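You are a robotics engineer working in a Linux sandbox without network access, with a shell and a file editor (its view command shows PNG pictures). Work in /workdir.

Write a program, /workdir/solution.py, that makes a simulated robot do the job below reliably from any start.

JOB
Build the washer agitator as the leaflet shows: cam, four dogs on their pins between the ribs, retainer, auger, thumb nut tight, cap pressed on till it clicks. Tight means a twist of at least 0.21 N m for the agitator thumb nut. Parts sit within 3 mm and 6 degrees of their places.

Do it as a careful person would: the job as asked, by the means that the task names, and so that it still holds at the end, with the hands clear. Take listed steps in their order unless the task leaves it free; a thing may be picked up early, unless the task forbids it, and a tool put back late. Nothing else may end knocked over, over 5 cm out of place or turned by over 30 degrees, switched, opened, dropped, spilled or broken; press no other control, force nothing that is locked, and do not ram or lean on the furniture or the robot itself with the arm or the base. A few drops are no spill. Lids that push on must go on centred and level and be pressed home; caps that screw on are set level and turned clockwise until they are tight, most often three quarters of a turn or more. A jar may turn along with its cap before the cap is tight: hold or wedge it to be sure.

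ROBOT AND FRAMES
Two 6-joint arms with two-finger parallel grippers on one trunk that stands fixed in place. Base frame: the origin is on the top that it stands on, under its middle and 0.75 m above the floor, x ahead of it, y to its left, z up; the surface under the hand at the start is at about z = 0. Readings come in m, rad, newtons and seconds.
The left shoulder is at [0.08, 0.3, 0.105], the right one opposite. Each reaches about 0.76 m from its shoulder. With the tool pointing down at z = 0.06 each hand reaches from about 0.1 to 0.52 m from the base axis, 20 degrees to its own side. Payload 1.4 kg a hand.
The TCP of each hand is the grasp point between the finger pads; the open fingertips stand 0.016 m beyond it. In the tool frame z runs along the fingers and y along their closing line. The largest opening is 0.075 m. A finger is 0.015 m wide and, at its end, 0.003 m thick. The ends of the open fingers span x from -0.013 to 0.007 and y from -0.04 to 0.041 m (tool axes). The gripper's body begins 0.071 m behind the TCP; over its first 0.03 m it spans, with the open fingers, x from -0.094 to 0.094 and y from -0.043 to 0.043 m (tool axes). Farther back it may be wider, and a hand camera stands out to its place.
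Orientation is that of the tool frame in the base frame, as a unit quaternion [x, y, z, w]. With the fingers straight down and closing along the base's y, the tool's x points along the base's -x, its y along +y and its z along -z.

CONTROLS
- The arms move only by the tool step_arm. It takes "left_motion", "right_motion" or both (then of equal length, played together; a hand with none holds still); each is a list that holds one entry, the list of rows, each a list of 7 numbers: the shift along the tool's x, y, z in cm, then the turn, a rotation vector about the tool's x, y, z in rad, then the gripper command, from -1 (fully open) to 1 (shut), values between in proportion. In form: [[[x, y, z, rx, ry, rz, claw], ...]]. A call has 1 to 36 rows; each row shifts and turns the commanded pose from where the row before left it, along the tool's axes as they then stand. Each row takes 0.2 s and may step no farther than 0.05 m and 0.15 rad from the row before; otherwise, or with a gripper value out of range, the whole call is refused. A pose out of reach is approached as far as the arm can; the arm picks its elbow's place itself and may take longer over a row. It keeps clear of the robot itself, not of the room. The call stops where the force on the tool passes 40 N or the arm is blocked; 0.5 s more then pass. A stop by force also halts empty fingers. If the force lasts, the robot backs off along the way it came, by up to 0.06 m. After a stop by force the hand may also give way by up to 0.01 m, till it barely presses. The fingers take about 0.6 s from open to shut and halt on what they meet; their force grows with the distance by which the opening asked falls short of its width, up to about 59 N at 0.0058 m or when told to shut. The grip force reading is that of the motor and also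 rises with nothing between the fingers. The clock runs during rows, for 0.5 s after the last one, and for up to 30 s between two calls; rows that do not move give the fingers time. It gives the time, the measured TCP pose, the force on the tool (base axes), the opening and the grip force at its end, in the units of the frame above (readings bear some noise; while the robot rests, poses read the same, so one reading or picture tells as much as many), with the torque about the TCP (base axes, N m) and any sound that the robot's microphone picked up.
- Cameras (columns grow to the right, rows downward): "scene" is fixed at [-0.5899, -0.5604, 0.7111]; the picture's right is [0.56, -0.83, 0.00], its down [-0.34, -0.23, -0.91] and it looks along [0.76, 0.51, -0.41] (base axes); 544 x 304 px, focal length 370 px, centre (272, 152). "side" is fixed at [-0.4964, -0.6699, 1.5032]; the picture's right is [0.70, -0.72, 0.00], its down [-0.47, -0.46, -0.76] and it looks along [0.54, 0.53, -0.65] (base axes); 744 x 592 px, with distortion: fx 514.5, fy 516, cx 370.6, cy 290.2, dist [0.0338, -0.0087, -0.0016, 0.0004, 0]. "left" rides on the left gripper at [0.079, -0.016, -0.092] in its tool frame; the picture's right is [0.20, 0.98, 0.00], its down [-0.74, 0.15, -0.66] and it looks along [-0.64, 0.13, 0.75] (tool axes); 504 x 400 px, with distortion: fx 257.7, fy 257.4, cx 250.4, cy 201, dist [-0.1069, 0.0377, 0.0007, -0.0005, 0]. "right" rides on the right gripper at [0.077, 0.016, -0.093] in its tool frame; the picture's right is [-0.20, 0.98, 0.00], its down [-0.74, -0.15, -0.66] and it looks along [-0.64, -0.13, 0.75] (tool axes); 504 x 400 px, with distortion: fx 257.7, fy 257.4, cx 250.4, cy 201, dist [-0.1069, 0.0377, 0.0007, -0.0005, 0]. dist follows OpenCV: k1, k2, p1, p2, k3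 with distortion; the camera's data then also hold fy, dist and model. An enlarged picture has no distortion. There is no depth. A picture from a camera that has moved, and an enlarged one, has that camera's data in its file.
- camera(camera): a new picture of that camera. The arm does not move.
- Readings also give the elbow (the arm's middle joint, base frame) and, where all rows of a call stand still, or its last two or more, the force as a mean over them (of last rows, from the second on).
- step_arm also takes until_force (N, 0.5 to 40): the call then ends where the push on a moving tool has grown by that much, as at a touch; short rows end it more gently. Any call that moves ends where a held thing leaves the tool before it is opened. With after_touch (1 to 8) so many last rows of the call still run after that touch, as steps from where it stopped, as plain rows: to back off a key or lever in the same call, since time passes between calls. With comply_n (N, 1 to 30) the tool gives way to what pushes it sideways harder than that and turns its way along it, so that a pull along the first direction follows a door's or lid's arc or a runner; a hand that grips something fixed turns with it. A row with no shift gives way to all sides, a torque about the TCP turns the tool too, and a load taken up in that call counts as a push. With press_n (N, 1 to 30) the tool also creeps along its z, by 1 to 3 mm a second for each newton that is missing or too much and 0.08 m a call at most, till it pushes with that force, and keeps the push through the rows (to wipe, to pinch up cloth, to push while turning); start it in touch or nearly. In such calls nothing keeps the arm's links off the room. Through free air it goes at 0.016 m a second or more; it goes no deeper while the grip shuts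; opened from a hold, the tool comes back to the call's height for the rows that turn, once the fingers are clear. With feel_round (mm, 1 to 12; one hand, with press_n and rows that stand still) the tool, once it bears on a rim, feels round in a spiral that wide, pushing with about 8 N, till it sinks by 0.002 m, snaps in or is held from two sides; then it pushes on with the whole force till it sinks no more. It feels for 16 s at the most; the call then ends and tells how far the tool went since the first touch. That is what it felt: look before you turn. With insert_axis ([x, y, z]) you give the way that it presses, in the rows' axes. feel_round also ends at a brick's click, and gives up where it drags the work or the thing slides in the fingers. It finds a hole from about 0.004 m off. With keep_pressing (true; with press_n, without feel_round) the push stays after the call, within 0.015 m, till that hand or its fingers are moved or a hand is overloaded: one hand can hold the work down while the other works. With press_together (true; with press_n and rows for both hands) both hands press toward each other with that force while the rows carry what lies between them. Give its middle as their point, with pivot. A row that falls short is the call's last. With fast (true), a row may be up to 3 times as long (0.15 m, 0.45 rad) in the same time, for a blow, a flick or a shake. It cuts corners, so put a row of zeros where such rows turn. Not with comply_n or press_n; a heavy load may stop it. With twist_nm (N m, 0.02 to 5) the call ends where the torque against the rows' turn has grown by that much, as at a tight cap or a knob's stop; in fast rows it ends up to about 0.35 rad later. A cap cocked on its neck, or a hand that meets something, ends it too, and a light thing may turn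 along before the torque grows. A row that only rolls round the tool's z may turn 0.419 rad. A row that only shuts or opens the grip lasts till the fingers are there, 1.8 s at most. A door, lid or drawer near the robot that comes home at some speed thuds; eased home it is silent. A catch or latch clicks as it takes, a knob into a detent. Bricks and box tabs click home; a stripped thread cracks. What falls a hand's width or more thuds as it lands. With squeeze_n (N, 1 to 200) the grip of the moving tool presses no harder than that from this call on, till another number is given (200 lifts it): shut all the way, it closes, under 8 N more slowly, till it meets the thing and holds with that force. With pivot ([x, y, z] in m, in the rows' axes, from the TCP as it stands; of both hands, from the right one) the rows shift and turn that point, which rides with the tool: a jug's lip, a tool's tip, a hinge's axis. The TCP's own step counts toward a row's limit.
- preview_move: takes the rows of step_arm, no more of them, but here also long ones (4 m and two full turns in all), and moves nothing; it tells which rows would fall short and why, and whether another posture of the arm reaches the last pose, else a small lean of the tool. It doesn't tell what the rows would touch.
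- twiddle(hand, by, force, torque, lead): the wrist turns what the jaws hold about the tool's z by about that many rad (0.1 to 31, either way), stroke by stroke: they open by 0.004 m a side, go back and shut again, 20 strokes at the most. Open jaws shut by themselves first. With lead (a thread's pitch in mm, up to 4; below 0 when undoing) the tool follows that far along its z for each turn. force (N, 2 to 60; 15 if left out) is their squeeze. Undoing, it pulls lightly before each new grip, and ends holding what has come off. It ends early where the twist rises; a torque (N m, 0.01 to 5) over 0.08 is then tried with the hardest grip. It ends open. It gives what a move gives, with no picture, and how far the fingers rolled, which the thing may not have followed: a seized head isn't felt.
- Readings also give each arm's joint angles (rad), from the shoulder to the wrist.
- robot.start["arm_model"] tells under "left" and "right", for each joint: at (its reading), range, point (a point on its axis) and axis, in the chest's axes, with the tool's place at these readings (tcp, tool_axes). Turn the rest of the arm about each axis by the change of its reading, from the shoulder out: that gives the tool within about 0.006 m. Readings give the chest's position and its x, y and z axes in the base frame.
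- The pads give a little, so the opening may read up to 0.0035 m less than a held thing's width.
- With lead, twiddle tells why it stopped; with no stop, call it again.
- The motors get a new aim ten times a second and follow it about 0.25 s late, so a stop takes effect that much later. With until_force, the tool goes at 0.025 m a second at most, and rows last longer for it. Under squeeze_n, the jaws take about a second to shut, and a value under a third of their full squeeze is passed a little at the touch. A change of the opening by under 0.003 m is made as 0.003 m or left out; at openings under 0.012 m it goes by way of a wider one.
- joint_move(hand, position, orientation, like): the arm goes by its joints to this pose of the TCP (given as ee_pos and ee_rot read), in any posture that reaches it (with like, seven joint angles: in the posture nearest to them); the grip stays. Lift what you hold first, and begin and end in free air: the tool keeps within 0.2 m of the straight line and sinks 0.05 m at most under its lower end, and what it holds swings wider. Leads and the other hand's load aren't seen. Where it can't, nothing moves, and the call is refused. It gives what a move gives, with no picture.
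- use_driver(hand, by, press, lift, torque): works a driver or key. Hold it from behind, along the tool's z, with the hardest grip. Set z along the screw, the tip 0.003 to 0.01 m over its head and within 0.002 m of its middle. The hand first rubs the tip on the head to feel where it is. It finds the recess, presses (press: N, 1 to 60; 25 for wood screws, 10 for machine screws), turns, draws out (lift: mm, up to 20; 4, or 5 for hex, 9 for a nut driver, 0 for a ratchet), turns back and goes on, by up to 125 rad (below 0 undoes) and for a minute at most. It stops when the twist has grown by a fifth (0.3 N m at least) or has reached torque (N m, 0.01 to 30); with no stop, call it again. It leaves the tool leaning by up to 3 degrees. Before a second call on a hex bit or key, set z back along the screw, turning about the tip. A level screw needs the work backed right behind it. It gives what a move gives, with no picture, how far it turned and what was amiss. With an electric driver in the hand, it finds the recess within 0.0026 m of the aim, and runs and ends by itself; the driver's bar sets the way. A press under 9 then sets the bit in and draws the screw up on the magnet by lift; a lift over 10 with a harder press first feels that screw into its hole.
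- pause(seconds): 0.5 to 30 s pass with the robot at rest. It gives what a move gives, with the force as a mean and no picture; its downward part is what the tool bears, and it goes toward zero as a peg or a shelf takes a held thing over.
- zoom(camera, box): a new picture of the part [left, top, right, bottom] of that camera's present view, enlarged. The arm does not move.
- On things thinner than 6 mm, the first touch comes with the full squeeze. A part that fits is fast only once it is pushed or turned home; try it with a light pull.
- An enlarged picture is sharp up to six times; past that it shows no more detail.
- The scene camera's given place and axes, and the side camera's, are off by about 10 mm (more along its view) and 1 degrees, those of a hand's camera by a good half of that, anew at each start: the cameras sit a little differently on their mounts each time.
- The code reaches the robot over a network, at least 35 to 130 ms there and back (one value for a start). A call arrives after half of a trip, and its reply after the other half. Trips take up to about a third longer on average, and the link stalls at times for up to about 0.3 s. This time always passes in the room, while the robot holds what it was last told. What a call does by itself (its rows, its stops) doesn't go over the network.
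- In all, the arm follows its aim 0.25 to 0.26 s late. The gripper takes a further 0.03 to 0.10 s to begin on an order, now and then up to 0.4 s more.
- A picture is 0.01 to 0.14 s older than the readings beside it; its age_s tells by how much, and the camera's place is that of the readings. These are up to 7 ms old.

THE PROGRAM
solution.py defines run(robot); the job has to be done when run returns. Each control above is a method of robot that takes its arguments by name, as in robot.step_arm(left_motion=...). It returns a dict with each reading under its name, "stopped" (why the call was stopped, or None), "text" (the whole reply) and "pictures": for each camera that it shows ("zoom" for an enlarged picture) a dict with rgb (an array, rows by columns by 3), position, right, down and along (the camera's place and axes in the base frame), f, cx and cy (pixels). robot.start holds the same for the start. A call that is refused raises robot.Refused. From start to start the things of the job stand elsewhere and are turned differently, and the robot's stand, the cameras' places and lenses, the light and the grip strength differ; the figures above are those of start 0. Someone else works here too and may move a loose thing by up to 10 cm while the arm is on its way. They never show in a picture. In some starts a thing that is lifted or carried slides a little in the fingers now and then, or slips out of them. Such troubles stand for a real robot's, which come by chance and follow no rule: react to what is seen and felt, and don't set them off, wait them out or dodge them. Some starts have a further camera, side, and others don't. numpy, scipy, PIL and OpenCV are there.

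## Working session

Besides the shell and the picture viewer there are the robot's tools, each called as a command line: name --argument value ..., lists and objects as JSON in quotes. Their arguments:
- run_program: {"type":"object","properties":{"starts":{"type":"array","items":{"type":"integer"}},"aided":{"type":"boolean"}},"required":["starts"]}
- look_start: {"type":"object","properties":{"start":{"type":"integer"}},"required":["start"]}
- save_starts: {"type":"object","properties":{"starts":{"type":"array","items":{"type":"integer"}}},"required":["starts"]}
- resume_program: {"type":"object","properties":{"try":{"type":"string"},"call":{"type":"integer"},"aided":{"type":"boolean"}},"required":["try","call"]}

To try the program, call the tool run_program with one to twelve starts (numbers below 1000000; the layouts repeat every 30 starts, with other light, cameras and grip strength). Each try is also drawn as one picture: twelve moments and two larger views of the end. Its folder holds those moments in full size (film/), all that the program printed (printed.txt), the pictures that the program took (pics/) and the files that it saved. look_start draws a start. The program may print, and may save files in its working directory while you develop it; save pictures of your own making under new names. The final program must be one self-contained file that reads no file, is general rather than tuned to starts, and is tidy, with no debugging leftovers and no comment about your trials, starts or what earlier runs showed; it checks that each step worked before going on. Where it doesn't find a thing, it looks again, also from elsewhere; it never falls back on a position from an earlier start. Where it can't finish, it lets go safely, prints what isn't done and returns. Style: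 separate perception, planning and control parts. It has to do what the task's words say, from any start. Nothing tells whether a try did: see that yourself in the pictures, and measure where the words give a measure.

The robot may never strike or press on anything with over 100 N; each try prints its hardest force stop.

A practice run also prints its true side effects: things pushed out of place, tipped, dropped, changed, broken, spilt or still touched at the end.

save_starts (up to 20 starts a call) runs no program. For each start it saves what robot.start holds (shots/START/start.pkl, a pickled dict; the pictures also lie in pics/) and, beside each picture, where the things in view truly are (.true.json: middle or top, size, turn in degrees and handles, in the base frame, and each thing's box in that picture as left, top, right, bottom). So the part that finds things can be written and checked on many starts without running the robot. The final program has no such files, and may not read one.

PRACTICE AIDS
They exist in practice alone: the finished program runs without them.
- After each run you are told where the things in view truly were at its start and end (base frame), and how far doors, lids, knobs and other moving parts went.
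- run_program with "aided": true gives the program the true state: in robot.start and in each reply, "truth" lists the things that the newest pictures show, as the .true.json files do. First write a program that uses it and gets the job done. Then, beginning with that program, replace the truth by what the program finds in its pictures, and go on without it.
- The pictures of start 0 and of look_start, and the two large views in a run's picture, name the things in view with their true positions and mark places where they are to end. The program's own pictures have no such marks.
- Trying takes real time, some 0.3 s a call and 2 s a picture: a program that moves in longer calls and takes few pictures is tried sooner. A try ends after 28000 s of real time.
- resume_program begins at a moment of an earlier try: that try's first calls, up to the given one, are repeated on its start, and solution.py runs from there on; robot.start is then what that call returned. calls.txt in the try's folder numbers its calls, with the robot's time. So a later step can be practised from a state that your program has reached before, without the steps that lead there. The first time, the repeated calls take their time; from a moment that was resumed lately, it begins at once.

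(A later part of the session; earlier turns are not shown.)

run_program --starts '[30,31,32,33,34,35,36,37,38,39,40,41]' --aided true

```text
start 30: the program ran to its end; ended at 1214 s after 832 calls; force stops 0; side effects: none; picture: runs/030_start30/film.png
truly, at the start (base frame, m): agitator base middle [0.231, -0.101, 0.076], turned 102.0 degrees; agitator cam middle [0.269, 0.341, 0.026], turned -83.0 degrees; agitator dog middle [0.362, 0.372, 0.015], turned 7.0 degrees; agitator dog middle [0.369, 0.321, 0.015], turned 7.0 degrees; agitator dog middle [0.375, 0.269, 0.015], turned 7.0 degrees; agitator dog middle [0.382, 0.207, 0.015], turned -155.0 degrees; dog retainer middle [0.283, 0.225, 0.017], turned -83.0 degrees; agitator auger middle [0.341, -0.356, 0.05], turned -100.0 degrees; agitator thumb nut middle [0.294, -0.453, 0.016], turned 180.0 degrees; agitator cap middle [0.364, -0.474, 0.024], turned -100.0 degrees; dog parts board middle [0.32, 0.288, 0.006], turned -83.0 degrees; spray bottle middle [0.544, -0.332, 0.135], turned 21.0 degrees; spray bottle trigger middle [0.51, -0.345, 0.225], turned to -0.0 degrees (shut 0.0, open 20.0); auger parts board middle [0.334, -0.395, 0.006], turned -100.0 degrees; dish sponge middle [0.619, 0.249, 0.016]; washing machine agitator leaflet middle [0.588, -0.043, 0.133], turned -86.0 degrees
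truly, at the end (base frame, m): agitator base middle [0.231, -0.101, 0.076], turned 102.0 degrees; agitator dog middle [0.228, -0.07, 0.085], turned 161.0 degrees; agitator dog middle [0.201, -0.105, 0.085], turned -109.0 degrees; dog retainer middle [0.232, -0.101, 0.102], turned -163.0 degrees; agitator auger middle [0.232, -0.101, 0.1], turned -97.0 degrees; agitator cap middle [0.232, -0.101, 0.15], turned 139.0 degrees; auger parts board middle [0.334, -0.395, 0.006], turned -100.0 degrees; dog parts board middle [0.32, 0.288, 0.006], turned -83.0 degrees; spray bottle trigger middle [0.51, -0.345, 0.225], turned to -0.0 degrees (shut 0.0, open 20.0); spray bottle middle [0.544, -0.332, 0.135], turned 21.0 degrees; dish sponge middle [0.619, 0.249, 0.016]; celery stub middle [0.603, -0.517, 0.012], turned -34.0 degrees; scrap saucer middle [0.617, -0.497, 0.01], turned -4.0 degrees; lemon peel middle [0.641, -0.5, 0.013], turned 86.0 degrees
truly, parts that move: spray bottle trigger turns from 0 (shut) to 20 (open) degrees: -0 at the start, -0 to -0 on the way, -0 at the end
c70 LANDED cap [0.185, -0.451, 0.016] 180
c74 failed ValueError('max() iterable argument is empty')
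c832 The agitator is built.

start 31: the program ran to its end; ended at 1107 s after 790 calls; force stops 0; side effects: none; picture: runs/030_start31/film.png
truly, at the start (base frame, m): agitator base middle [0.256, -0.114, 0.076], turned 99.0 degrees; agitator cam middle [0.276, 0.253, 0.026], turned -90.0 degrees; agitator dog middle [0.373, 0.273, 0.015], turned 0.0 degrees; agitator dog middle [0.373, 0.221, 0.015], turned 0.0 degrees; agitator dog middle [0.384, 0.178, 0.015], turned 173.0 degrees; agitator dog middle [0.394, 0.134, 0.015], turned -172.0 degrees; dog retainer middle [0.276, 0.137, 0.017], turned -90.0 degrees; agitator auger middle [0.285, -0.426, 0.05], turned -63.0 degrees; agitator thumb nut middle [0.285, -0.544, 0.016], turned -41.0 degrees; agitator cap middle [0.387, -0.514, 0.024], turned 141.0 degrees; dog parts board middle [0.32, 0.195, 0.006], turned -90.0 degrees; auger parts board middle [0.303, -0.462, 0.006], turned -63.0 degrees; spray bottle middle [0.606, -0.433, 0.135], turned 21.0 degrees; spray bottle trigger middle [0.572, -0.446, 0.225], turned to -0.0 degrees (shut 0.0, open 20.0); washing machine agitator leaflet middle [0.589, -0.092, 0.133], turned -93.0 degrees; dish sponge middle [0.646, 0.213, 0.016]
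truly, at the end (base frame, m): agitator base middle [0.256, -0.114, 0.076], turned 99.0 degrees; agitator cam middle [0.256, -0.114, 0.09], turned 15.0 degrees; agitator dog middle [0.242, -0.086, 0.085], turned 179.0 degrees; agitator dog middle [0.284, -0.1, 0.085], turned 89.0 degrees; agitator dog middle [0.228, -0.128, 0.085], turned -92.0 degrees; agitator dog middle [0.27, -0.142, 0.085], turned 0.0 degrees; dog retainer middle [0.256, -0.114, 0.102], turned -114.0 degrees; agitator auger middle [0.256, -0.114, 0.1], turned -52.0 degrees; agitator thumb nut middle [0.256, -0.114, 0.15], turned 65.0 degrees; agitator cap middle [0.256, -0.114, 0.15], turned -154.0 degrees; auger parts board middle [0.303, -0.462, 0.006], turned -63.0 degrees; dog parts board middle [0.32, 0.195, 0.006], turned -90.0 degrees; spray bottle trigger middle [0.572, -0.446, 0.225], turned to -0.0 degrees (shut 0.0, open 20.0); spray bottle middle [0.606, -0.433, 0.135], turned 21.0 degrees; carrot top middle [0.548, -0.555, 0.012], turned -157.0 degrees; celery stub middle [0.544, -0.597, 0.012], turned -37.0 degrees
truly, parts that move: spray bottle trigger turns from 0 (shut) to 20 (open) degrees: -0 at the start, -0 to -0 on the way, -0 at the end
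c72 LANDED cap [0.385, -0.511, 0.024] 0
c92 LANDED cam [0.276, 0.186, 0.035] 13
c790 The agitator is built.

start 32: the program ran to its end; ended at 1197 s after 656 calls; force stops 0; side effects: none; picture: runs/030_start32/film.png
truly, at the start (base frame, m): agitator base middle [0.211, -0.101, 0.076], turned 84.0 degrees; agitator cam middle [0.221, 0.359, 0.026], turned -93.0 degrees; agitator dog middle [0.332, 0.374, 0.015], turned -139.0 degrees; agitator dog middle [0.316, 0.322, 0.015], turned -3.0 degrees; agitator dog middle [0.321, 0.277, 0.015], turned 118.0 degrees; agitator dog middle [0.31, 0.218, 0.015], turned -3.0 degrees; dog retainer middle [0.215, 0.244, 0.017], turned -93.0 degrees; agitator auger middle [0.266, -0.332, 0.05], turned -82.0 degrees; agitator thumb nut middle [0.233, -0.459, 0.016], turned 124.0 degrees; agitator cap middle [0.345, -0.443, 0.024], turned 62.0 degrees; dog parts board middle [0.262, 0.299, 0.006], turned -93.0 degrees; spray bottle trigger middle [0.511, -0.315, 0.225], turned to -0.0 degrees (shut 0.0, open 20.0); spray bottle middle [0.548, -0.313, 0.135], turned 3.0 degrees; dish sponge middle [0.582, 0.292, 0.016]; auger parts board middle [0.271, -0.372, 0.006], turned -82.0 degrees; washing machine agitator leaflet middle [0.551, -0.023, 0.133], turned -89.0 degrees
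truly, at the end (base frame, m): agitator base middle [0.211, -0.101, 0.076], turned 84.0 degrees; agitator cam middle [0.21, -0.1, 0.09], turned 26.0 degrees; agitator dog middle [0.191, -0.075, 0.085], turned -170.0 degrees; agitator dog middle [0.236, -0.081, 0.085], turned 100.0 degrees; agitator dog middle [0.186, -0.119, 0.085], turned -79.0 degrees; agitator dog middle [0.23, -0.125, 0.085], turned 11.0 degrees; dog retainer middle [0.21, -0.1, 0.102], turned -132.0 degrees; agitator auger middle [0.211, -0.1, 0.1], turned -83.0 degrees; agitator thumb nut middle [0.231, 0.027, 0.014], turned 116.0 degrees; agitator cap middle [0.345, -0.443, 0.024], turned 62.0 degrees; auger parts board middle [0.271, -0.372, 0.006], turned -82.0 degrees; dog parts board middle [0.262, 0.299, 0.006], turned -93.0 degrees; spray bottle trigger middle [0.511, -0.315, 0.225], turned to -0.0 degrees (shut 0.0, open 20.0); spray bottle middle [0.548, -0.313, 0.135], turned 3.0 degrees; carrot top middle [0.533, -0.454, 0.012], turned -163.0 degrees; celery stub middle [0.525, -0.496, 0.012], turned -43.0 degrees
truly, parts that move: spray bottle trigger turns from 0 (shut) to 20 (open) degrees: -0 at the start, -0 to -0 on the way, -0 at the end
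c77 LANDED thumb nut [0.231, 0.027, 0.014] 84
c122 LANDED cam [0.176, 0.022, 0.029] 15
c417 Trying to fit dog 4: the dog is not where it was.
c498 Trying to fit the retainer: no grasp suits the retainer.
c617 Trying to start the thumb nut: no grasp suits the thumb nut.
c622 Trying to start the thumb nut: no grasp suits the thumb nut.
c627 Trying to start the thumb nut: no grasp suits the thumb nut.
c632 Trying to start the thumb nut: no grasp suits the thumb nut.
c637 Trying to start the thumb nut: no grasp suits the thumb nut.
c642 Trying to start the thumb nut: no grasp suits the thumb nut.
c647 Trying to start the thumb nut: no grasp suits the thumb nut.
c652 Trying to start the thumb nut: no grasp suits the thumb nut.
c656 Not done: start the thumb nut; tighten the thumb nut; set the cap on; press the cap home; take the hands away

start 33: the program ran to its end; ended at 1584 s after 1002 calls; force stops 0; side effects: none; picture: runs/030_start33/film.png
truly, at the start (base frame, m): agitator base middle [0.217, -0.161, 0.076], turned -178.0 degrees; agitator cam middle [0.326, 0.251, 0.026], turned -88.0 degrees; agitator dog middle [0.418, 0.271, 0.015], turned 56.0 degrees; agitator dog middle [0.423, 0.223, 0.015], turned 2.0 degrees; agitator dog middle [0.413, 0.179, 0.015], turned 35.0 degrees; agitator dog middle [0.41, 0.123, 0.015], turned 40.0 degrees; dog retainer middle [0.33, 0.136, 0.017], turned -88.0 degrees; agitator auger middle [0.34, -0.453, 0.05], turned -89.0 degrees; agitator thumb nut middle [0.298, -0.568, 0.016], turned -89.0 degrees; agitator cap middle [0.396, -0.574, 0.024], turned 9.0 degrees; dog parts board middle [0.372, 0.195, 0.006], turned -88.0 degrees; spray bottle middle [0.546, -0.425, 0.135], turned 18.0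 degrees; spray bottle trigger middle [0.511, -0.436, 0.225], turned to -0.0 degrees (shut 0.0, open 20.0); auger parts board middle [0.341, -0.493, 0.006], turned -89.0 degrees; dish sponge middle [0.605, 0.177, 0.016]; washing machine agitator leaflet middle [0.602, -0.12, 0.133], turned -91.0 degrees
truly, at the end (base frame, m): agitator base middle [0.22, -0.153, 0.076], turned 179.0 degrees; agitator cam middle [0.219, -0.152, 0.09], turned 114.0 degrees; agitator dog middle [0.202, -0.126, 0.085], turned -170.0 degrees; agitator dog middle [0.245, -0.133, 0.085], turned 98.0 degrees; agitator dog middle [0.194, -0.17, 0.085], turned -81.0 degrees; agitator dog middle [0.238, -0.177, 0.085], turned 12.0 degrees; dog retainer middle [0.22, -0.152, 0.102], turned -158.0 degrees; agitator auger middle [0.22, -0.152, 0.1], turned -16.0 degrees; agitator thumb nut middle [0.22, -0.153, 0.15], turned 11.0 degrees; agitator cap middle [0.22, -0.152, 0.15], turned 48.0 degrees; auger parts board middle [0.341, -0.493, 0.006], turned -89.0 degrees; spray bottle trigger middle [0.511, -0.436, 0.225], turned to -0.0 degrees (shut 0.0, open 20.0); dog parts board middle [0.372, 0.195, 0.006], turned -88.0 degrees; spray bottle middle [0.546, -0.425, 0.135], turned 18.0 degrees; carrot top middle [0.57, -0.561, 0.012], turned -150.0 degrees; dish sponge middle [0.605, 0.177, 0.016]
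truly, parts that move: spray bottle trigger turns from 0 (shut) to 20 (open) degrees: -0 at the start, -0 to -0 on the way, -0 at the end
c75 LANDED cap [0.075, -0.513, 0.024] 151
c93 failed ValueError('max() iterable argument is empty')
c807 Trying to set the cap on: the cap is not where it was.
c842 Trying to set the cap on: the cap is not where it was.
c875 Trying to set the cap on: the cap is not where it was.
c895 Trying to set the cap on: the cap cannot be brought to its place as it is held.
c1002 The agitator is built.

start 34: the program ran to its end; ended at 3948 s after 1196 calls; force stops 0; side effects: none; picture: runs/030_start34/film.png
truly, at the start (base frame, m): agitator base middle [0.177, -0.109, 0.076], turned 79.0 degrees; agitator cam middle [0.226, 0.253, 0.026], turned -90.0 degrees; agitator dog middle [0.325, 0.265, 0.015], turned -177.0 degrees; agitator dog middle [0.323, 0.221, 0.015], turned 0.0 degrees; agitator dog middle [0.323, 0.169, 0.015], turned 0.0 degrees; agitator dog middle [0.332, 0.134, 0.015], turned -131.0 degrees; dog retainer middle [0.226, 0.137, 0.017], turned -90.0 degrees; agitator auger middle [0.288, -0.408, 0.05], turned -87.0 degrees; agitator thumb nut middle [0.238, -0.507, 0.016], turned 31.0 degrees; agitator cap middle [0.338, -0.518, 0.024], turned -87.0 degrees; washing machine agitator leaflet middle [0.529, -0.152, 0.133], turned -90.0 degrees; spray bottle trigger middle [0.49, -0.432, 0.225], turned to -0.0 degrees (shut 0.0, open 20.0); spray bottle middle [0.525, -0.442, 0.135], turned -16.0 degrees; dog parts board middle [0.27, 0.195, 0.006], turned -90.0 degrees; auger parts board middle [0.29, -0.448, 0.006], turned -87.0 degrees; dish sponge middle [0.577, 0.128, 0.016]
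truly, at the end (base frame, m): agitator base middle [0.177, -0.109, 0.076], turned 79.0 degrees; agitator cam middle [0.178, -0.11, 0.09], turned -3.0 degrees; agitator dog middle [0.173, -0.079, 0.085], turned 162.0 degrees; agitator dog middle [0.146, -0.114, 0.085], turned -109.0 degrees; agitator dog middle [0.182, -0.141, 0.085], turned -18.0 degrees; agitator dog middle [0.209, -0.105, 0.085], turned 71.0 degrees; dog retainer middle [0.178, -0.11, 0.102], turned -126.0 degrees; agitator auger middle [0.301, -0.357, 0.05], turned 111.0 degrees; agitator thumb nut middle [0.238, -0.507, 0.016], turned 31.0 degrees; agitator cap middle [0.338, -0.518, 0.024], turned -87.0 degrees; auger parts board middle [0.291, -0.448, 0.006], turned -87.0 degrees; spray bottle trigger middle [0.49, -0.432, 0.225], turned to -0.0 degrees (shut 0.0, open 20.0); dog parts board middle [0.27, 0.195, 0.006], turned -90.0 degrees; spray bottle middle [0.525, -0.442, 0.135], turned -16.0 degrees; carrot top middle [0.52, -0.59, 0.012], turned -129.0 degrees; washing machine agitator leaflet middle [0.584, -0.132, 0.133], turned -96.0 degrees
truly, parts that move: spray bottle trigger turns from 0 (shut) to 20 (open) degrees: -0 at the start, -0 to -0 on the way, -0 at the end
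c77 LANDED auger [0.141, -0.203, 0.095] 11
c201 failed Setback('the auger is nowhere to be seen')
c272 LANDED dog [0.152, 0.056, 0.007] 0
c308 Trying to fit the cam: the cam cannot be brought to its place as it is held.
c720 Trying to fit the auger: the auger is not where it was.
c753 Trying to fit the auger: the auger is not where it was.
c882 Trying to fit the auger: the right arm fell short of its aim.
c890 Trying to fit the auger: the auger is not where it was.
c1017 Trying to fit the auger: the auger is nowhere to be seen.
c1142 Trying to fit the auger: the auger is nowhere to be seen.
c1162 Trying to fit the auger: the auger is not where it was.
c1192 Trying to fit the auger: no grasp suits the auger.
c1196 Not done: fit the auger; start the thumb nut; tighten the thumb nut; set the cap on; press the cap home; take the hands away

start 35: the program ran to its end; ended at 1221 s after 860 calls; force stops 0; side effects: none; picture: runs/030_start35/film.png
truly, at the start (base frame, m): agitator base middle [0.217, -0.131, 0.076], turned 168.0 degrees; agitator cam middle [0.276, 0.253, 0.026], turned -90.0 degrees; agitator dog middle [0.373, 0.273, 0.015], turned 0.0 degrees; agitator dog middle [0.373, 0.221, 0.015], turned 0.0 degrees; agitator dog middle [0.373, 0.169, 0.015], turned 0.0 degrees; agitator dog middle [0.373, 0.117, 0.015], turned 0.0 degrees; dog retainer middle [0.293, 0.143, 0.017], turned -171.0 degrees; agitator auger middle [0.29, -0.455, 0.05], turned -73.0 degrees; agitator thumb nut middle [0.282, -0.577, 0.016], turned -73.0 degrees; agitator cap middle [0.365, -0.549, 0.024], turned -73.0 degrees; dog parts board middle [0.32, 0.195, 0.006], turned -90.0 degrees; dish sponge middle [0.568, 0.202, 0.016]; spray bottle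 trigger middle [0.556, -0.443, 0.225], turned to -0.0 degrees (shut 0.0, open 20.0); auger parts board middle [0.302, -0.493, 0.006], turned -73.0 degrees; spray bottle middle [0.592, -0.448, 0.135], turned -8.0 degrees; washing machine agitator leaflet middle [0.574, -0.103, 0.133], turned -91.0 degrees
truly, at the end (base frame, m): agitator base middle [0.224, -0.122, 0.076], turned 167.0 degrees; agitator cam middle [0.224, -0.122, 0.09], turned 60.0 degrees; agitator dog middle [0.194, -0.112, 0.085], turned -135.0 degrees; agitator dog middle [0.214, -0.152, 0.085], turned -46.0 degrees; agitator dog middle [0.233, -0.092, 0.085], turned 135.0 degrees; agitator dog middle [0.253, -0.132, 0.085], turned 49.0 degrees; dog retainer middle [0.224, -0.122, 0.102], turned -164.0 degrees; agitator auger middle [0.224, -0.123, 0.1], turned -46.0 degrees; agitator thumb nut middle [0.224, -0.122, 0.15], turned 42.0 degrees; agitator cap middle [0.224, -0.123, 0.15], turned 64.0 degrees; auger parts board middle [0.302, -0.493, 0.006], turned -73.0 degrees; dog parts board middle [0.32, 0.195, 0.006], turned -90.0 degrees; spray bottle trigger middle [0.556, -0.443, 0.225], turned to -0.0 degrees (shut 0.0, open 20.0); spray bottle middle [0.592, -0.448, 0.135], turned -8.0 degrees; dish sponge middle [0.568, 0.202, 0.016]; washing machine agitator leaflet middle [0.574, -0.103, 0.133], turned -91.0 degrees
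truly, parts that move: spray bottle trigger turns from 0 (shut) to 20 (open) degrees: -0 at the start, -0 to -0 on the way, -0 at the end
c91 LANDED retainer [0.233, -0.01, 0.019] 16
c151 Trying to fit the cam: the right arm was stopped: stopped in row 6 (right hand): the held thing left the tool; the commanded pose is now the measured one.
c520 Trying to fit the retainer: the retainer is not where it was.
c800 Trying to set the cap on: the right arm was stopped: stopped in row 7 (right hand): the held thing left the tool; the commanded pose is now the measured one.
c860 The agitator is built.

start 36: the program ran to its end; ended at 1278 s after 851 calls; force stops 0; side effects: none; picture: runs/030_start36/film.png
truly, at the start (base frame, m): agitator base middle [0.206, -0.095, 0.076], turned -83.0 degrees; agitator cam middle [0.276, 0.353, 0.026], turned -90.0 degrees; agitator dog middle [0.373, 0.373, 0.015], turned 0.0 degrees; agitator dog middle [0.373, 0.321, 0.015], turned 0.0 degrees; agitator dog middle [0.373, 0.269, 0.015], turned 0.0 degrees; agitator dog middle [0.355, 0.222, 0.015], turned 3.0 degrees; dog retainer middle [0.276, 0.237, 0.017], turned -90.0 degrees; agitator auger middle [0.327, -0.347, 0.05], turned -75.0 degrees; agitator thumb nut middle [0.305, -0.454, 0.016], turned 73.0 degrees; agitator cap middle [0.398, -0.444, 0.024], turned -75.0 degrees; dog parts board middle [0.32, 0.295, 0.006], turned -90.0 degrees; auger parts board middle [0.337, -0.386, 0.006], turned -75.0 degrees; dish sponge middle [0.586, 0.265, 0.016]; spray bottle trigger middle [0.599, -0.348, 0.225], turned to -0.0 degrees (shut 0.0, open 20.0); spray bottle middle [0.635, -0.355, 0.135], turned -11.0 degrees; carrot top middle [0.591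, -0.493, 0.012], turned -143.0 degrees
truly, at the end (base frame, m): agitator base middle [0.206, -0.095, 0.076], turned -83.0 degrees; agitator cam middle [0.206, -0.095, 0.09], turned 24.0 degrees; agitator dog middle [0.187, -0.07, 0.085], turned -171.0 degrees; agitator dog middle [0.231, -0.077, 0.085], turned 98.0 degrees; agitator dog middle [0.18, -0.113, 0.085], turned -82.0 degrees; agitator dog middle [0.224, -0.12, 0.085], turned 9.0 degrees; dog retainer middle [0.206, -0.095, 0.102], turned -140.0 degrees; agitator auger middle [0.206, -0.095, 0.1], turned -70.0 degrees; agitator thumb nut middle [0.206, -0.095, 0.15], turned 91.0 degrees; agitator cap middle [0.206, -0.095, 0.15], turned 15.0 degrees; dog parts board middle [0.32, 0.295, 0.006], turned -90.0 degrees; auger parts board middle [0.337, -0.386, 0.006], turned -75.0 degrees; spray bottle trigger middle [0.599, -0.348, 0.225], turned to -0.0 degrees (shut 0.0, open 20.0); dish sponge middle [0.586, 0.265, 0.016]; spray bottle middle [0.635, -0.355, 0.135], turned -11.0 degrees; carrot top middle [0.591, -0.493, 0.012], turned -143.0 degrees
truly, parts that move: spray bottle trigger turns from 0 (shut) to 20 (open) degrees: -0 at the start, -0 to -0 on the way, -0 at the end
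c79 LANDED cap [0.344, 0.047, 0.053] 86
c85 failed ValueError('max() iterable argument is empty')
c851 The agitator is built.

start 37: the program crashed; ended at 304 s after 178 calls; force stops 0; side effects: ag cam is still touched; picture: runs/030_start37/film.png
truly, at the start (base frame, m): agitator base middle [0.243, -0.13, 0.076], turned -101.0 degrees; agitator cam middle [0.291, 0.244, 0.026], turned 8.0 degrees; agitator dog middle [0.373, 0.273, 0.015], turned 0.0 degrees; agitator dog middle [0.373, 0.221, 0.015], turned 0.0 degrees; agitator dog middle [0.378, 0.188, 0.015], turned 154.0 degrees; agitator dog middle [0.373, 0.117, 0.015], turned 0.0 degrees; dog retainer middle [0.276, 0.137, 0.017], turned -90.0 degrees; agitator auger middle [0.319, -0.405, 0.05], turned -85.0 degrees; agitator thumb nut middle [0.287, -0.523, 0.016], turned -85.0 degrees; agitator cap middle [0.374, -0.512, 0.024], turned -85.0 degrees; auger parts board middle [0.323, -0.445, 0.006], turned -85.0 degrees; dog parts board middle [0.32, 0.195, 0.006], turned -90.0 degrees; dish sponge middle [0.641, 0.16, 0.016]; spray bottle trigger middle [0.567, -0.451, 0.225], turned to -0.0 degrees (shut 0.0, open 20.0); carrot top middle [0.563, -0.586, 0.012], turned -140.0 degrees; spray bottle middle [0.604, -0.446, 0.135], turned 9.0 degrees
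truly, at the end (base frame, m): agitator base middle [0.221, -0.203, 0.076], turned -88.0 degrees; agitator cam middle [0.217, -0.171, 0.186], turned -68.0 degrees; agitator dog middle [0.373, 0.273, 0.015], turned 0.0 degrees; agitator dog middle [0.373, 0.221, 0.015], turned 0.0 degrees; agitator dog middle [0.378, 0.188, 0.015], turned 154.0 degrees; agitator dog middle [0.373, 0.117, 0.015], turned 0.0 degrees; dog retainer middle [0.276, 0.137, 0.017], turned -90.0 degrees; agitator auger middle [0.319, -0.405, 0.05], turned -85.0 degrees; agitator thumb nut middle [0.287, -0.523, 0.016], turned -85.0 degrees; agitator cap middle [0.385, -0.523, 0.024], turned -87.0 degrees; dog parts board middle [0.32, 0.195, 0.006], turned -90.0 degrees; auger parts board middle [0.323, -0.445, 0.006], turned -85.0 degrees; washing machine agitator leaflet middle [0.576, -0.167, 0.133], turned -84.0 degrees
truly, parts that move: spray bottle trigger turns from 0 (shut) to 20 (open) degrees: -0 at the start, -0 to -0 on the way, -0 at the end
c92 LANDED cap [0.385, -0.523, 0.024] 0
c112 LANDED cam [0.276, 0.187, 0.035] 13
c175 Trying to fit the cam: the base is not where it was.
Traceback (most recent call last):
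  File "/workdir/dev/exp_drop2.py", line 58, in run
    job.run()
    ~~~~~~~^^
  File "/workdir/dev/main.py", line 1689, in run
    while self.steps and self.attempt(*self.steps[0]):
                         ~~~~~~~~~~~~^^^^^^^^^^^^^^^^
  File "/workdir/dev/hooks.py", line 132, in attempt_
    JOB[0]=job;log('== c%d %s t=%.0f cpu=%.0f wall=%s rss=%d'%(CALLS[0],name,job.link.readings['time_s'],time.process_time(),time.strftime('%H:%M:%S'),__import__('resource').getrusage(0).ru_maxrss/1024));save(job,'c%d'%CALLS[0]);return _attempt(job,name,step)
                                                                                                                                                                                                                                            ~~~~~~~~^^^^^^^^^^^^^^^
  File "/workdir/dev/main.py", line 1703, in attempt
    self.take_stock(doubt_base=number > 0)
    ~~~~~~~~~~~~~~~^^^^^^^^^^^^^^^^^^^^^^^
  File "/workdir/dev/main.py", line 1756, in take_stock
    self.use(worker).search(wanted, anyhow=bool(self.middle_view))
    ~~~~~~~~~~~~~~~~~~~~~~~^^^^^^^^^^^^^^^^^^^^^^^^^^^^^^^^^^^^^^^
  File "/workdir/dev/main.py", line 1317, in search
    if not wanted or not self.go_to_any(poses[np.argsort(-(shown @ (likely * unseen)) / (6 + effort))]):
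                                                           ~~~~~~^~~~~~~~~~~~~~~~~~~
ValueError: matmul: Input operand 1 has a mismatch in its core dimension 0, with gufunc signature (n?,k),(k,m?)->(n?,m?) (size 615 is different from 0)

start 38: the program ran to its end; ended at 1146 s after 804 calls; force stops 0; side effects: none; picture: runs/030_start38/film.png
truly, at the start (base frame, m): agitator base middle [0.254, -0.152, 0.076], turned 81.0 degrees; agitator cam middle [0.232, 0.287, 0.026], turned -81.0 degrees; agitator dog middle [0.324, 0.323, 0.015], turned 9.0 degrees; agitator dog middle [0.332, 0.272, 0.015], turned 9.0 degrees; agitator dog middle [0.341, 0.22, 0.015], turned 9.0 degrees; agitator dog middle [0.368, 0.158, 0.015], turned 66.0 degrees; dog retainer middle [0.251, 0.173, 0.017], turned -81.0 degrees; agitator auger middle [0.305, -0.368, 0.05], turned -90.0 degrees; agitator thumb nut middle [0.262, -0.482, 0.016], turned -90.0 degrees; agitator cap middle [0.35, -0.479, 0.024], turned -90.0 degrees; dog parts board middle [0.285, 0.237, 0.006], turned -81.0 degrees; auger parts board middle [0.305, -0.408, 0.006], turned -90.0 degrees; dish sponge middle [0.578, 0.248, 0.016]; spray bottle middle [0.587, -0.391, 0.135], turned 23.0 degrees; spray bottle trigger middle [0.553, -0.405, 0.225], turned to -0.0 degrees (shut 0.0, open 20.0); washing machine agitator leaflet middle [0.533, -0.035, 0.133], turned -91.0 degrees
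truly, at the end (base frame, m): agitator base middle [0.254, -0.152, 0.076], turned 81.0 degrees; agitator cam middle [0.254, -0.152, 0.09], turned 112.0 degrees; agitator dog middle [0.237, -0.126, 0.085], turned -174.0 degrees; agitator dog middle [0.228, -0.169, 0.085], turned -83.0 degrees; agitator dog middle [0.28, -0.135, 0.085], turned 96.0 degrees; agitator dog middle [0.271, -0.178, 0.085], turned 5.0 degrees; dog retainer middle [0.254, -0.152, 0.102], turned -103.0 degrees; agitator auger middle [0.254, -0.152, 0.1], turned -101.0 degrees; agitator thumb nut middle [0.254, -0.152, 0.15], turned -85.0 degrees; agitator cap middle [0.254, -0.152, 0.15], turned 4.0 degrees; auger parts board middle [0.305, -0.408, 0.006], turned -90.0 degrees; dog parts board middle [0.285, 0.237, 0.006], turned -81.0 degrees; spray bottle trigger middle [0.553, -0.405, 0.225], turned to -0.0 degrees (shut 0.0, open 20.0); spray bottle middle [0.587, -0.391, 0.135], turned 23.0 degrees; dish sponge middle [0.578, 0.248, 0.016]; carrot top middle [0.553, -0.534, 0.012], turned -162.0 degrees
truly, parts that move: spray bottle trigger turns from 0 (shut) to 20 (open) degrees: -0 at the start, -0 to -0 on the way, -0 at the end
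c71 LANDED thumb nut [0.172, -0.421, 0.014] 84
c110 failed Setback('the right arm was stopped: stopped in row 6 (right hand): the held thing left the tool; the commanded pose is now the measured one')
c804 The agitator is built.

start 39: the program ran to its end; ended at 1339 s after 891 calls; force stops 0; side effects: none; picture: runs/030_start39/film.png
truly, at the start (base frame, m): agitator base middle [0.214, -0.082, 0.076], turned 112.0 degrees; agitator cam middle [0.279, 0.29, 0.026], turned -81.0 degrees; agitator dog middle [0.371, 0.324, 0.015], turned 9.0 degrees; agitator dog middle [0.379, 0.273, 0.015], turned 9.0 degrees; agitator dog middle [0.396, 0.233, 0.015], turned 61.0 degrees; agitator dog middle [0.395, 0.17, 0.015], turned 9.0 degrees; dog retainer middle [0.296, 0.175, 0.017], turned -81.0 degrees; agitator auger middle [0.349, -0.376, 0.05], turned -115.0 degrees; agitator thumb nut middle [0.26, -0.46, 0.016], turned -115.0 degrees; agitator cap middle [0.341, -0.496, 0.024], turned -115.0 degrees; dog parts board middle [0.331, 0.239, 0.006], turned -81.0 degrees; auger parts board middle [0.332, -0.412, 0.006], turned -115.0 degrees; spray bottle trigger middle [0.584, -0.383, 0.225], turned to -0.0 degrees (shut 0.0, open 20.0); spray bottle middle [0.62, -0.39, 0.135], turned -11.0 degrees; dish sponge middle [0.62, 0.233, 0.016]; washing machine agitator leaflet middle [0.598, -0.083, 0.133], turned -90.0 degrees
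truly, at the end (base frame, m): agitator base middle [0.158, -0.055, 0.076], turned 111.0 degrees; agitator cam middle [0.158, -0.055, 0.09], turned -56.0 degrees; agitator dog middle [0.18, -0.032, 0.085], turned 109.0 degrees; agitator dog middle [0.135, -0.033, 0.085], turned -162.0 degrees; agitator dog middle [0.136, -0.077, 0.085], turned -71.0 degrees; agitator dog middle [0.181, -0.076, 0.085], turned 19.0 degrees; dog retainer middle [0.158, -0.055, 0.102], turned -82.0 degrees; agitator auger middle [0.158, -0.055, 0.1], turned -71.0 degrees; agitator thumb nut middle [0.158, -0.055, 0.15], turned -118.0 degrees; agitator cap middle [0.158, -0.055, 0.15], turned 31.0 degrees; auger parts board middle [0.332, -0.412, 0.006], turned -115.0 degrees; dog parts board middle [0.331, 0.239, 0.006], turned -81.0 degrees; spray bottle trigger middle [0.584, -0.383, 0.225], turned to -0.0 degrees (shut 0.0, open 20.0); spray bottle middle [0.62, -0.39, 0.135], turned -11.0 degrees; carrot top middle [0.585, -0.512, 0.012], turned -151.0 degrees; dish sponge middle [0.62, 0.233, 0.016]
truly, parts that move: spray bottle trigger turns from 0 (shut) to 20 (open) degrees: -0 at the start, -0 to -0 on the way, -0 at the end; pizza box left front ear turns from 90 (shut) to 0 (open) degrees: -0 at the start, -0 to -0 on the way, -0 at the end; pizza box left side turns from 90 (shut) to 0 (open) degrees: 0 at the start, 0 to 0 on the way, 0 at the end
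c76 LANDED cap [0.163, -0.253, 0.016] 179
c80 failed ValueError('max() iterable argument is empty')
c783 Trying to set the cap on: the cap is not where it was.
c891 The agitator is built.

start 40: the program ran to its end; ended at 1306 s after 677 calls; force stops 0; side effects: none; picture: runs/030_start40/film.png
truly, at the start (base frame, m): agitator base middle [0.258, -0.102, 0.076], turned 129.0 degrees; agitator cam middle [0.299, 0.254, 0.026], turned -91.0 degrees; agitator dog middle [0.384, 0.272, 0.015], turned -16.0 degrees; agitator dog middle [0.396, 0.22, 0.015], turned -1.0 degrees; agitator dog middle [0.395, 0.168, 0.015], turned -1.0 degrees; agitator dog middle [0.397, 0.129, 0.015], turned -15.0 degrees; dog retainer middle [0.298, 0.138, 0.017], turned -91.0 degrees; agitator auger middle [0.288, -0.438, 0.05], turned -79.0 degrees; agitator thumb nut middle [0.266, -0.558, 0.016], turned -79.0 degrees; agitator cap middle [0.352, -0.539, 0.024], turned -79.0 degrees; dog parts board middle [0.342, 0.195, 0.006], turned -91.0 degrees; spray bottle trigger middle [0.537, -0.423, 0.225], turned to -0.0 degrees (shut 0.0, open 20.0); spray bottle middle [0.57, -0.439, 0.135], turned -26.0 degrees; auger parts board middle [0.295, -0.477, 0.006], turned -79.0 degrees; washing machine agitator leaflet middle [0.595, -0.151, 0.133], turned -92.0 degrees; dish sponge middle [0.639, 0.156, 0.016]
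truly, at the end (base frame, m): agitator base middle [0.258, -0.102, 0.076], turned 129.0 degrees; agitator cam middle [0.259, -0.102, 0.09], turned -142.0 degrees; agitator dog middle [0.396, 0.22, 0.015], turned -1.0 degrees; agitator dog middle [0.395, 0.168, 0.015], turned -1.0 degrees; agitator dog middle [0.18, -0.015, 0.006], turned 156.0 degrees; dog retainer middle [0.298, 0.138, 0.017], turned -91.0 degrees; agitator auger middle [0.345, -0.294, 0.042], turned -2.0 degrees; agitator thumb nut middle [0.266, -0.558, 0.016], turned -79.0 degrees; agitator cap middle [0.352, -0.54, 0.024], turned -79.0 degrees; auger parts board middle [0.295, -0.478, 0.006], turned -79.0 degrees; dog parts board middle [0.342, 0.195, 0.006], turned -91.0 degrees; spray bottle trigger middle [0.537, -0.423, 0.225], turned to -0.0 degrees (shut 0.0, open 20.0); spray bottle middle [0.57, -0.439, 0.135], turned -26.0 degrees; washing machine agitator leaflet middle [0.595, -0.151, 0.133], turned -92.0 degrees; carrot top middle [0.54, -0.623, 0.012], turned -159.0 degrees; scrap saucer middle [0.549, -0.646, 0.01], turned -9.0 degrees
truly, parts that move: spray bottle trigger turns from 0 (shut) to 20 (open) degrees: -0 at the start, -0 to -0 on the way, -0 at the end; pizza box left back ear turns from 90 (shut) to 0 (open) degrees: 0 at the start, 0 to 0 on the way, 0 at the end; pizza box left side turns from 90 (shut) to 0 (open) degrees: 0 at the start, 0 to 0 on the way, 0 at the end; pizza box left lid wing turns from 90 (shut) to 0 (open) degrees: 0 at the start, 0 to 0 on the way, 0 at the end; pizza box back wall turns from 90 (shut) to 0 (open) degrees: -0 at the start, -0 to -0 on the way, -0 at the end; pizza box lid turns from 90 (shut) to 0 (open) degrees: 0 at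 the start, 0 to 0 on the way, 0 at the end
c79 LANDED auger [0.345, -0.294, 0.042] 0
c132 LANDED dog [0.267, 0.055, 0.006] 90
c315 Trying to fit dog 1: no grasp suits the dog.
c420 Trying to fit dog 1: no grasp suits the dog.
c520 Trying to fit dog 1: no grasp suits the dog.
c619 Trying to fit dog 1: no grasp suits the dog.
c628 Trying to fit dog 1: the dog is not where it was.
c642 Trying to fit dog 1: the dog is not where it was.
c663 Trying to fit dog 1: the right arm was stopped: stopped in row 6 (right hand): the held thing left the tool; the commanded pose is now the measured one.
c674 Trying to fit dog 1: no grasp suits the dog.
c677 Not done: fit dog 1; fit dog 2; fit dog 3; fit dog 4; fit the retainer; fit the auger; start the thumb nut; tighten the thumb nut; set the cap on; press the cap home; take the hands away

start 41: the program ran to its end; ended at 1184 s after 802 calls; force stops 0; side effects: none; picture: runs/030_start41/film.png
truly, at the start (base frame, m): agitator base middle [0.225, -0.112, 0.076], turned -175.0 degrees; agitator cam middle [0.276, 0.253, 0.026], turned -90.0 degrees; agitator dog middle [0.373, 0.273, 0.015], turned 0.0 degrees; agitator dog middle [0.374, 0.222, 0.015], turned 86.0 degrees; agitator dog middle [0.373, 0.169, 0.015], turned 0.0 degrees; agitator dog middle [0.373, 0.117, 0.015], turned 0.0 degrees; dog retainer middle [0.276, 0.137, 0.017], turned -90.0 degrees; agitator auger middle [0.309, -0.406, 0.05], turned -60.0 degrees; agitator thumb nut middle [0.329, -0.526, 0.016], turned -60.0 degrees; agitator cap middle [0.404, -0.48, 0.024], turned -60.0 degrees; auger parts board middle [0.33, -0.44, 0.006], turned -60.0 degrees; dog parts board middle [0.32, 0.195, 0.006], turned -90.0 degrees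; dish sponge middle [0.615, 0.147, 0.016]; spray bottle middle [0.571, -0.445, 0.135], turned -12.0 degrees; carrot top middle [0.583, -0.597, 0.012], turned -140.0 degrees; celery stub middle [0.591, -0.639, 0.012], turned -20.0 degrees
truly, at the end (base frame, m): agitator base middle [0.225, -0.112, 0.076], turned -175.0 degrees; agitator cam middle [0.225, -0.112, 0.09], turned 142.0 degrees; agitator dog middle [0.197, -0.098, 0.085], turned -144.0 degrees; agitator dog middle [0.211, -0.14, 0.085], turned -54.0 degrees; agitator dog middle [0.238, -0.084, 0.085], turned 126.0 degrees; agitator dog middle [0.253, -0.126, 0.085], turned 37.0 degrees; dog retainer middle [0.224, -0.112, 0.102], turned 132.0 degrees; agitator auger middle [0.225, -0.111, 0.1], turned -41.0 degrees; agitator thumb nut middle [0.225, -0.112, 0.15], turned 34.0 degrees; agitator cap middle [0.225, -0.111, 0.15], turned 2.0 degrees; auger parts board middle [0.33, -0.44, 0.006], turned -60.0 degrees; dog parts board middle [0.32, 0.195, 0.006], turned -90.0 degrees; spray bottle trigger middle [0.535, -0.437, 0.225], turned to -0.0 degrees (shut 0.0, open 20.0); spray bottle middle [0.571, -0.445, 0.135], turned -12.0 degrees; washing machine agitator leaflet middle [0.595, -0.15, 0.133], turned -90.0 degrees; carrot top middle [0.583, -0.597, 0.012], turned -140.0 degrees
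truly, parts that move: spray bottle trigger turns from 0 (shut) to 20 (open) degrees: -0 at the start, -0 to -0 on the way, -0 at the end
c80 LANDED retainer [0.208, 0.023, 0.018] 13
c86 failed Setback('a pose is out of reach')
c308 Trying to fit dog 3: the dog is not where it was.
c802 The agitator is built.
```

```bash
cd /workdir; grep -A22 "LANDED retainer" runs/030_start35/log.txt | cut -c1-175; echo; grep -A12 "LANDED retainer" runs/030_start41/log.txt | cut -c1-175; echo; grep -A12 "== c.* fit the cam" runs/030_start33/log.txt | cut -c1-175
```

```text
!! c91 LANDED retainer [0.233, -0.01, 0.019] 16
  #40 c94 anyhow retainer 0.85 (237.6 -5.1 10.6 y-81.0 t15.5) mid [237.5  -2.9  18.8] from [242.1   6.    8.5] 4.4s
  #41 c95 anyhow retainer 0.57 (406.8 -198.3 55.3 y178.4 t36.8) mid [ 411.8 -198.5   62.2] from [ 512.1 -208.    32.5] 3.8s
  #42 c96 anyhow retainer 0.18 (149.9 -111.6 102.9 y-139.0 t43.6) mid [ 154.2 -107.7  109.2] from [142.1 -92.   32.5] 4.0s
  #43 c99 sight base 0.81 (220.5 -126.7 -1.0 y77.3 t0.2) d [-1.3 -1.8 -1. ] [0.1 0.2 0.1] 0.3s
  #44 c103 sight base 0.83 (220.3 -126.0 -0.7 y77.4 t0.2) d [-0.2  0.7  0.4] [0.2 0.1 0. ] 0.3s
   c104-105 settle [-0.1  0.6  0.8  4.6 -4.9  1.4] lag [ 1.2 -1.4 -1.9]
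   c106-106 shut 7.4 mm 50 N
   c107-107 drive SHORT right [  1.2  -0.  -18.1 -18.7  18.3  -2.1] [46.8  0.5 98.9 79.4 86.8  1. ] [47.  -0.6 95.6 82.3 86.8  1.1]
   c108-108 drive SHORT right [-10.4 -11.5 -16.7 -72.   67.6  -1.9] [46.8  6.8 92.6 83.5 86.8  1. ] [46.8  5.6 89.2 82.5 86.8  0.9]
   c109-111 lower [  7.1   7.6  -3.1  61.1 -57.1   2.4] lag [ -9.1  -9.8 -10.1] F [-2.5 -2.3 -9.1]
  #45 c115 sight base 0.81 (226.2 -118.5 -0.1 y76.5 t0.3) d [-14.2 -12.5   0.6] [-0.   0.3 -0.9] 0.4s
== c115 fit the cam t=190 cpu=56 wall=04:27:23 rss=190
  #46 c119 sight cam 0.83 (277.5 253.2 7.8 y-90.3 t0.3) d [ 0.9 -0.3 -0.2] [ 0.2 -0.2 -0.2] 0.9s
   c123-123 settle [-0.1  0.5 -0.9  2.6  5.8 -2.2] lag [ 0.7 -1.6  3. ]
   c124-124 shut 20.3 mm 24 N
  #47 c126 sight_load cam 0.83 (-0.3 0.1 37.3 y-105.1 t179.9) d [0.3 0.1 0.1] [ 0.1  0.3 -0.2] 0.4s
   c117-126 take left cam (277.5 253.2 7.8 y-90.3 t0.3)
  #48 c128 sight_load cam 0.83 (-0.3 0.1 37.5 y-105.1 t179.8) d [-0.  -0.   0.1] [0.1 0.1 0. ] 0.4s
   c131-135 lower [ 0.5 -0.1 -1.3  9.3 -0.2  2. ] lag [-2.6 -1.8  6.6] F [ 0.3 -0.8  4.6]
  #49 c139 sight cam 0.82 (148.3 60.1 2.2 y-150.2 t0.7) d [-1.1 -0.   0.9] [-0.6  0.4 -0.1] 0.8s
  #50 c143 sight cam 0.82 (152.3 71.0 1.3 y29.9 t0.5) d [ 4.  10.9 -0.8] [0.5 0.2 0. ] 1.0s
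   c147-147 settle [-0.1  0.7  0.6 -5.4 -0.9  1.3] lag [ 0.8 -0.1  3.2]

!! c80 LANDED retainer [0.208, 0.023, 0.018] 13
  #39 c83 anyhow retainer 0.86 (212.9 28.0 9.6 y-81.2 t12.7) mid [212.6  29.8  17.9] from [216.1  42.    8.5] 4.4s
  #40 c84 anyhow retainer 0.27 (19.8 -63.9 70.0 y-109.6 t16.6) mid [ 20.6 -61.6  78.1] from [ 26.1 -22.    8.5] 3.5s
  #41 c85 anyhow retainer 0.18 (229.4 -143.5 63.1 y28.4 t18.3) mid [ 227.1 -144.8   71.2] from [256.1 -86.   32.5] 2.3s
!! c86 failed Setback('a pose is out of reach')
== c86 recover right opening 22.3
== c89 fit the cam t=180 cpu=50 wall=04:26:44 rss=172
  #42 c93 sight cam 0.81 (277.6 252.8 8.0 y-90.8 t0.2) d [ 1.1 -0.3  0. ] [-0.1 -0.2 -0.2] 1.0s
   c97-97 settle [-0.   0.   0.4  0.   1.7  0.9] lag [ 0.3 -0.9  1.6]
   c98-98 shut 20.5 mm 25 N
  #43 c100 sight_load cam 0.81 (-0.3 -0.1 35.9 y-105.4 t179.9) d [-0.1 -0.1  0.3] [ 0.1  0.  -0.5] 0.4s
   c91-100 take left cam (277.6 252.8 8.0 y-90.8 t0.2)
  #44 c102 sight_load cam 0.81 (-0.5 -0.1 36.2 y-105.4 t179.7) d [-0.1 -0.   0.2] [ 0.2 -0.   0. ] 0.5s

== c96 fit the cam t=177 cpu=43 wall=04:25:23 rss=177
  #40 c99 sight base 0.80 (218.3 -159.5 -1.1 y3.5 t0.4) d [-2.9 -0.  -1.1] [0.4 0.  0.5] 0.3s
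  #41 c103 sight base 0.80 (217.9 -160.0 -1.2 y3.5 t0.4) d [-0.3 -0.5 -0. ] [ 0.4 -0.1  0. ] 0.3s
   c104-105 settle [ 0.3 -0.2 -0.5 -2.2 -4.2 -0.9] lag [0.5 1.8 1.2]
   c106-106 shut 7.2 mm 52 N
   c107-107 drive SHORT right [  2.4   2.3 -18.6 -17.1  17.1  -1.1] [ 43.8  -2.7 102.2  79.6  92.    2.7] [43.8 -4.2 99.1 82.8 92.   2.8]
   c108-108 drive SHORT right [ -4.   -7.6 -16.8 -55.5  46.    5. ] [45.1  1.9 97.7 82.3 92.3  3.8] [45.4  0.4 94.7 82.6 92.   4.4]
   c109-111 lower [  4.5   5.9  -3.1  52.  -43.   -2.8] lag [ -6.1  -8.2 -10. ] F [-2.3 -4.  -9.8]
  #42 c115 sight base 0.76 (219.5 -153.1 -0.6 y-2.4 t0.2) d [ -8.4 -13.2   0.6] [ 0.2  0.1 -5.9] 0.3s
  #43 c119 sight cam 0.75 (327.3 249.0 7.6 y-87.0 t0.2) d [ 0.6 -1.7 -0.4] [-0.  -0.2 -0.1] 1.1s
   c123-124 settle [-0.9 -0.   0.5 -0.8  7.1  2.5] lag [2.2 1.  3.4]
   c125-125 shut 20.4 mm 25 N
  #44 c127 sight_load cam 0.74 (0.6 0.2 34.8 y-179.8 t179.8) d [ 0.5  0.2 -0.1] [-0.1 -0.1  0. ] 0.4s
```

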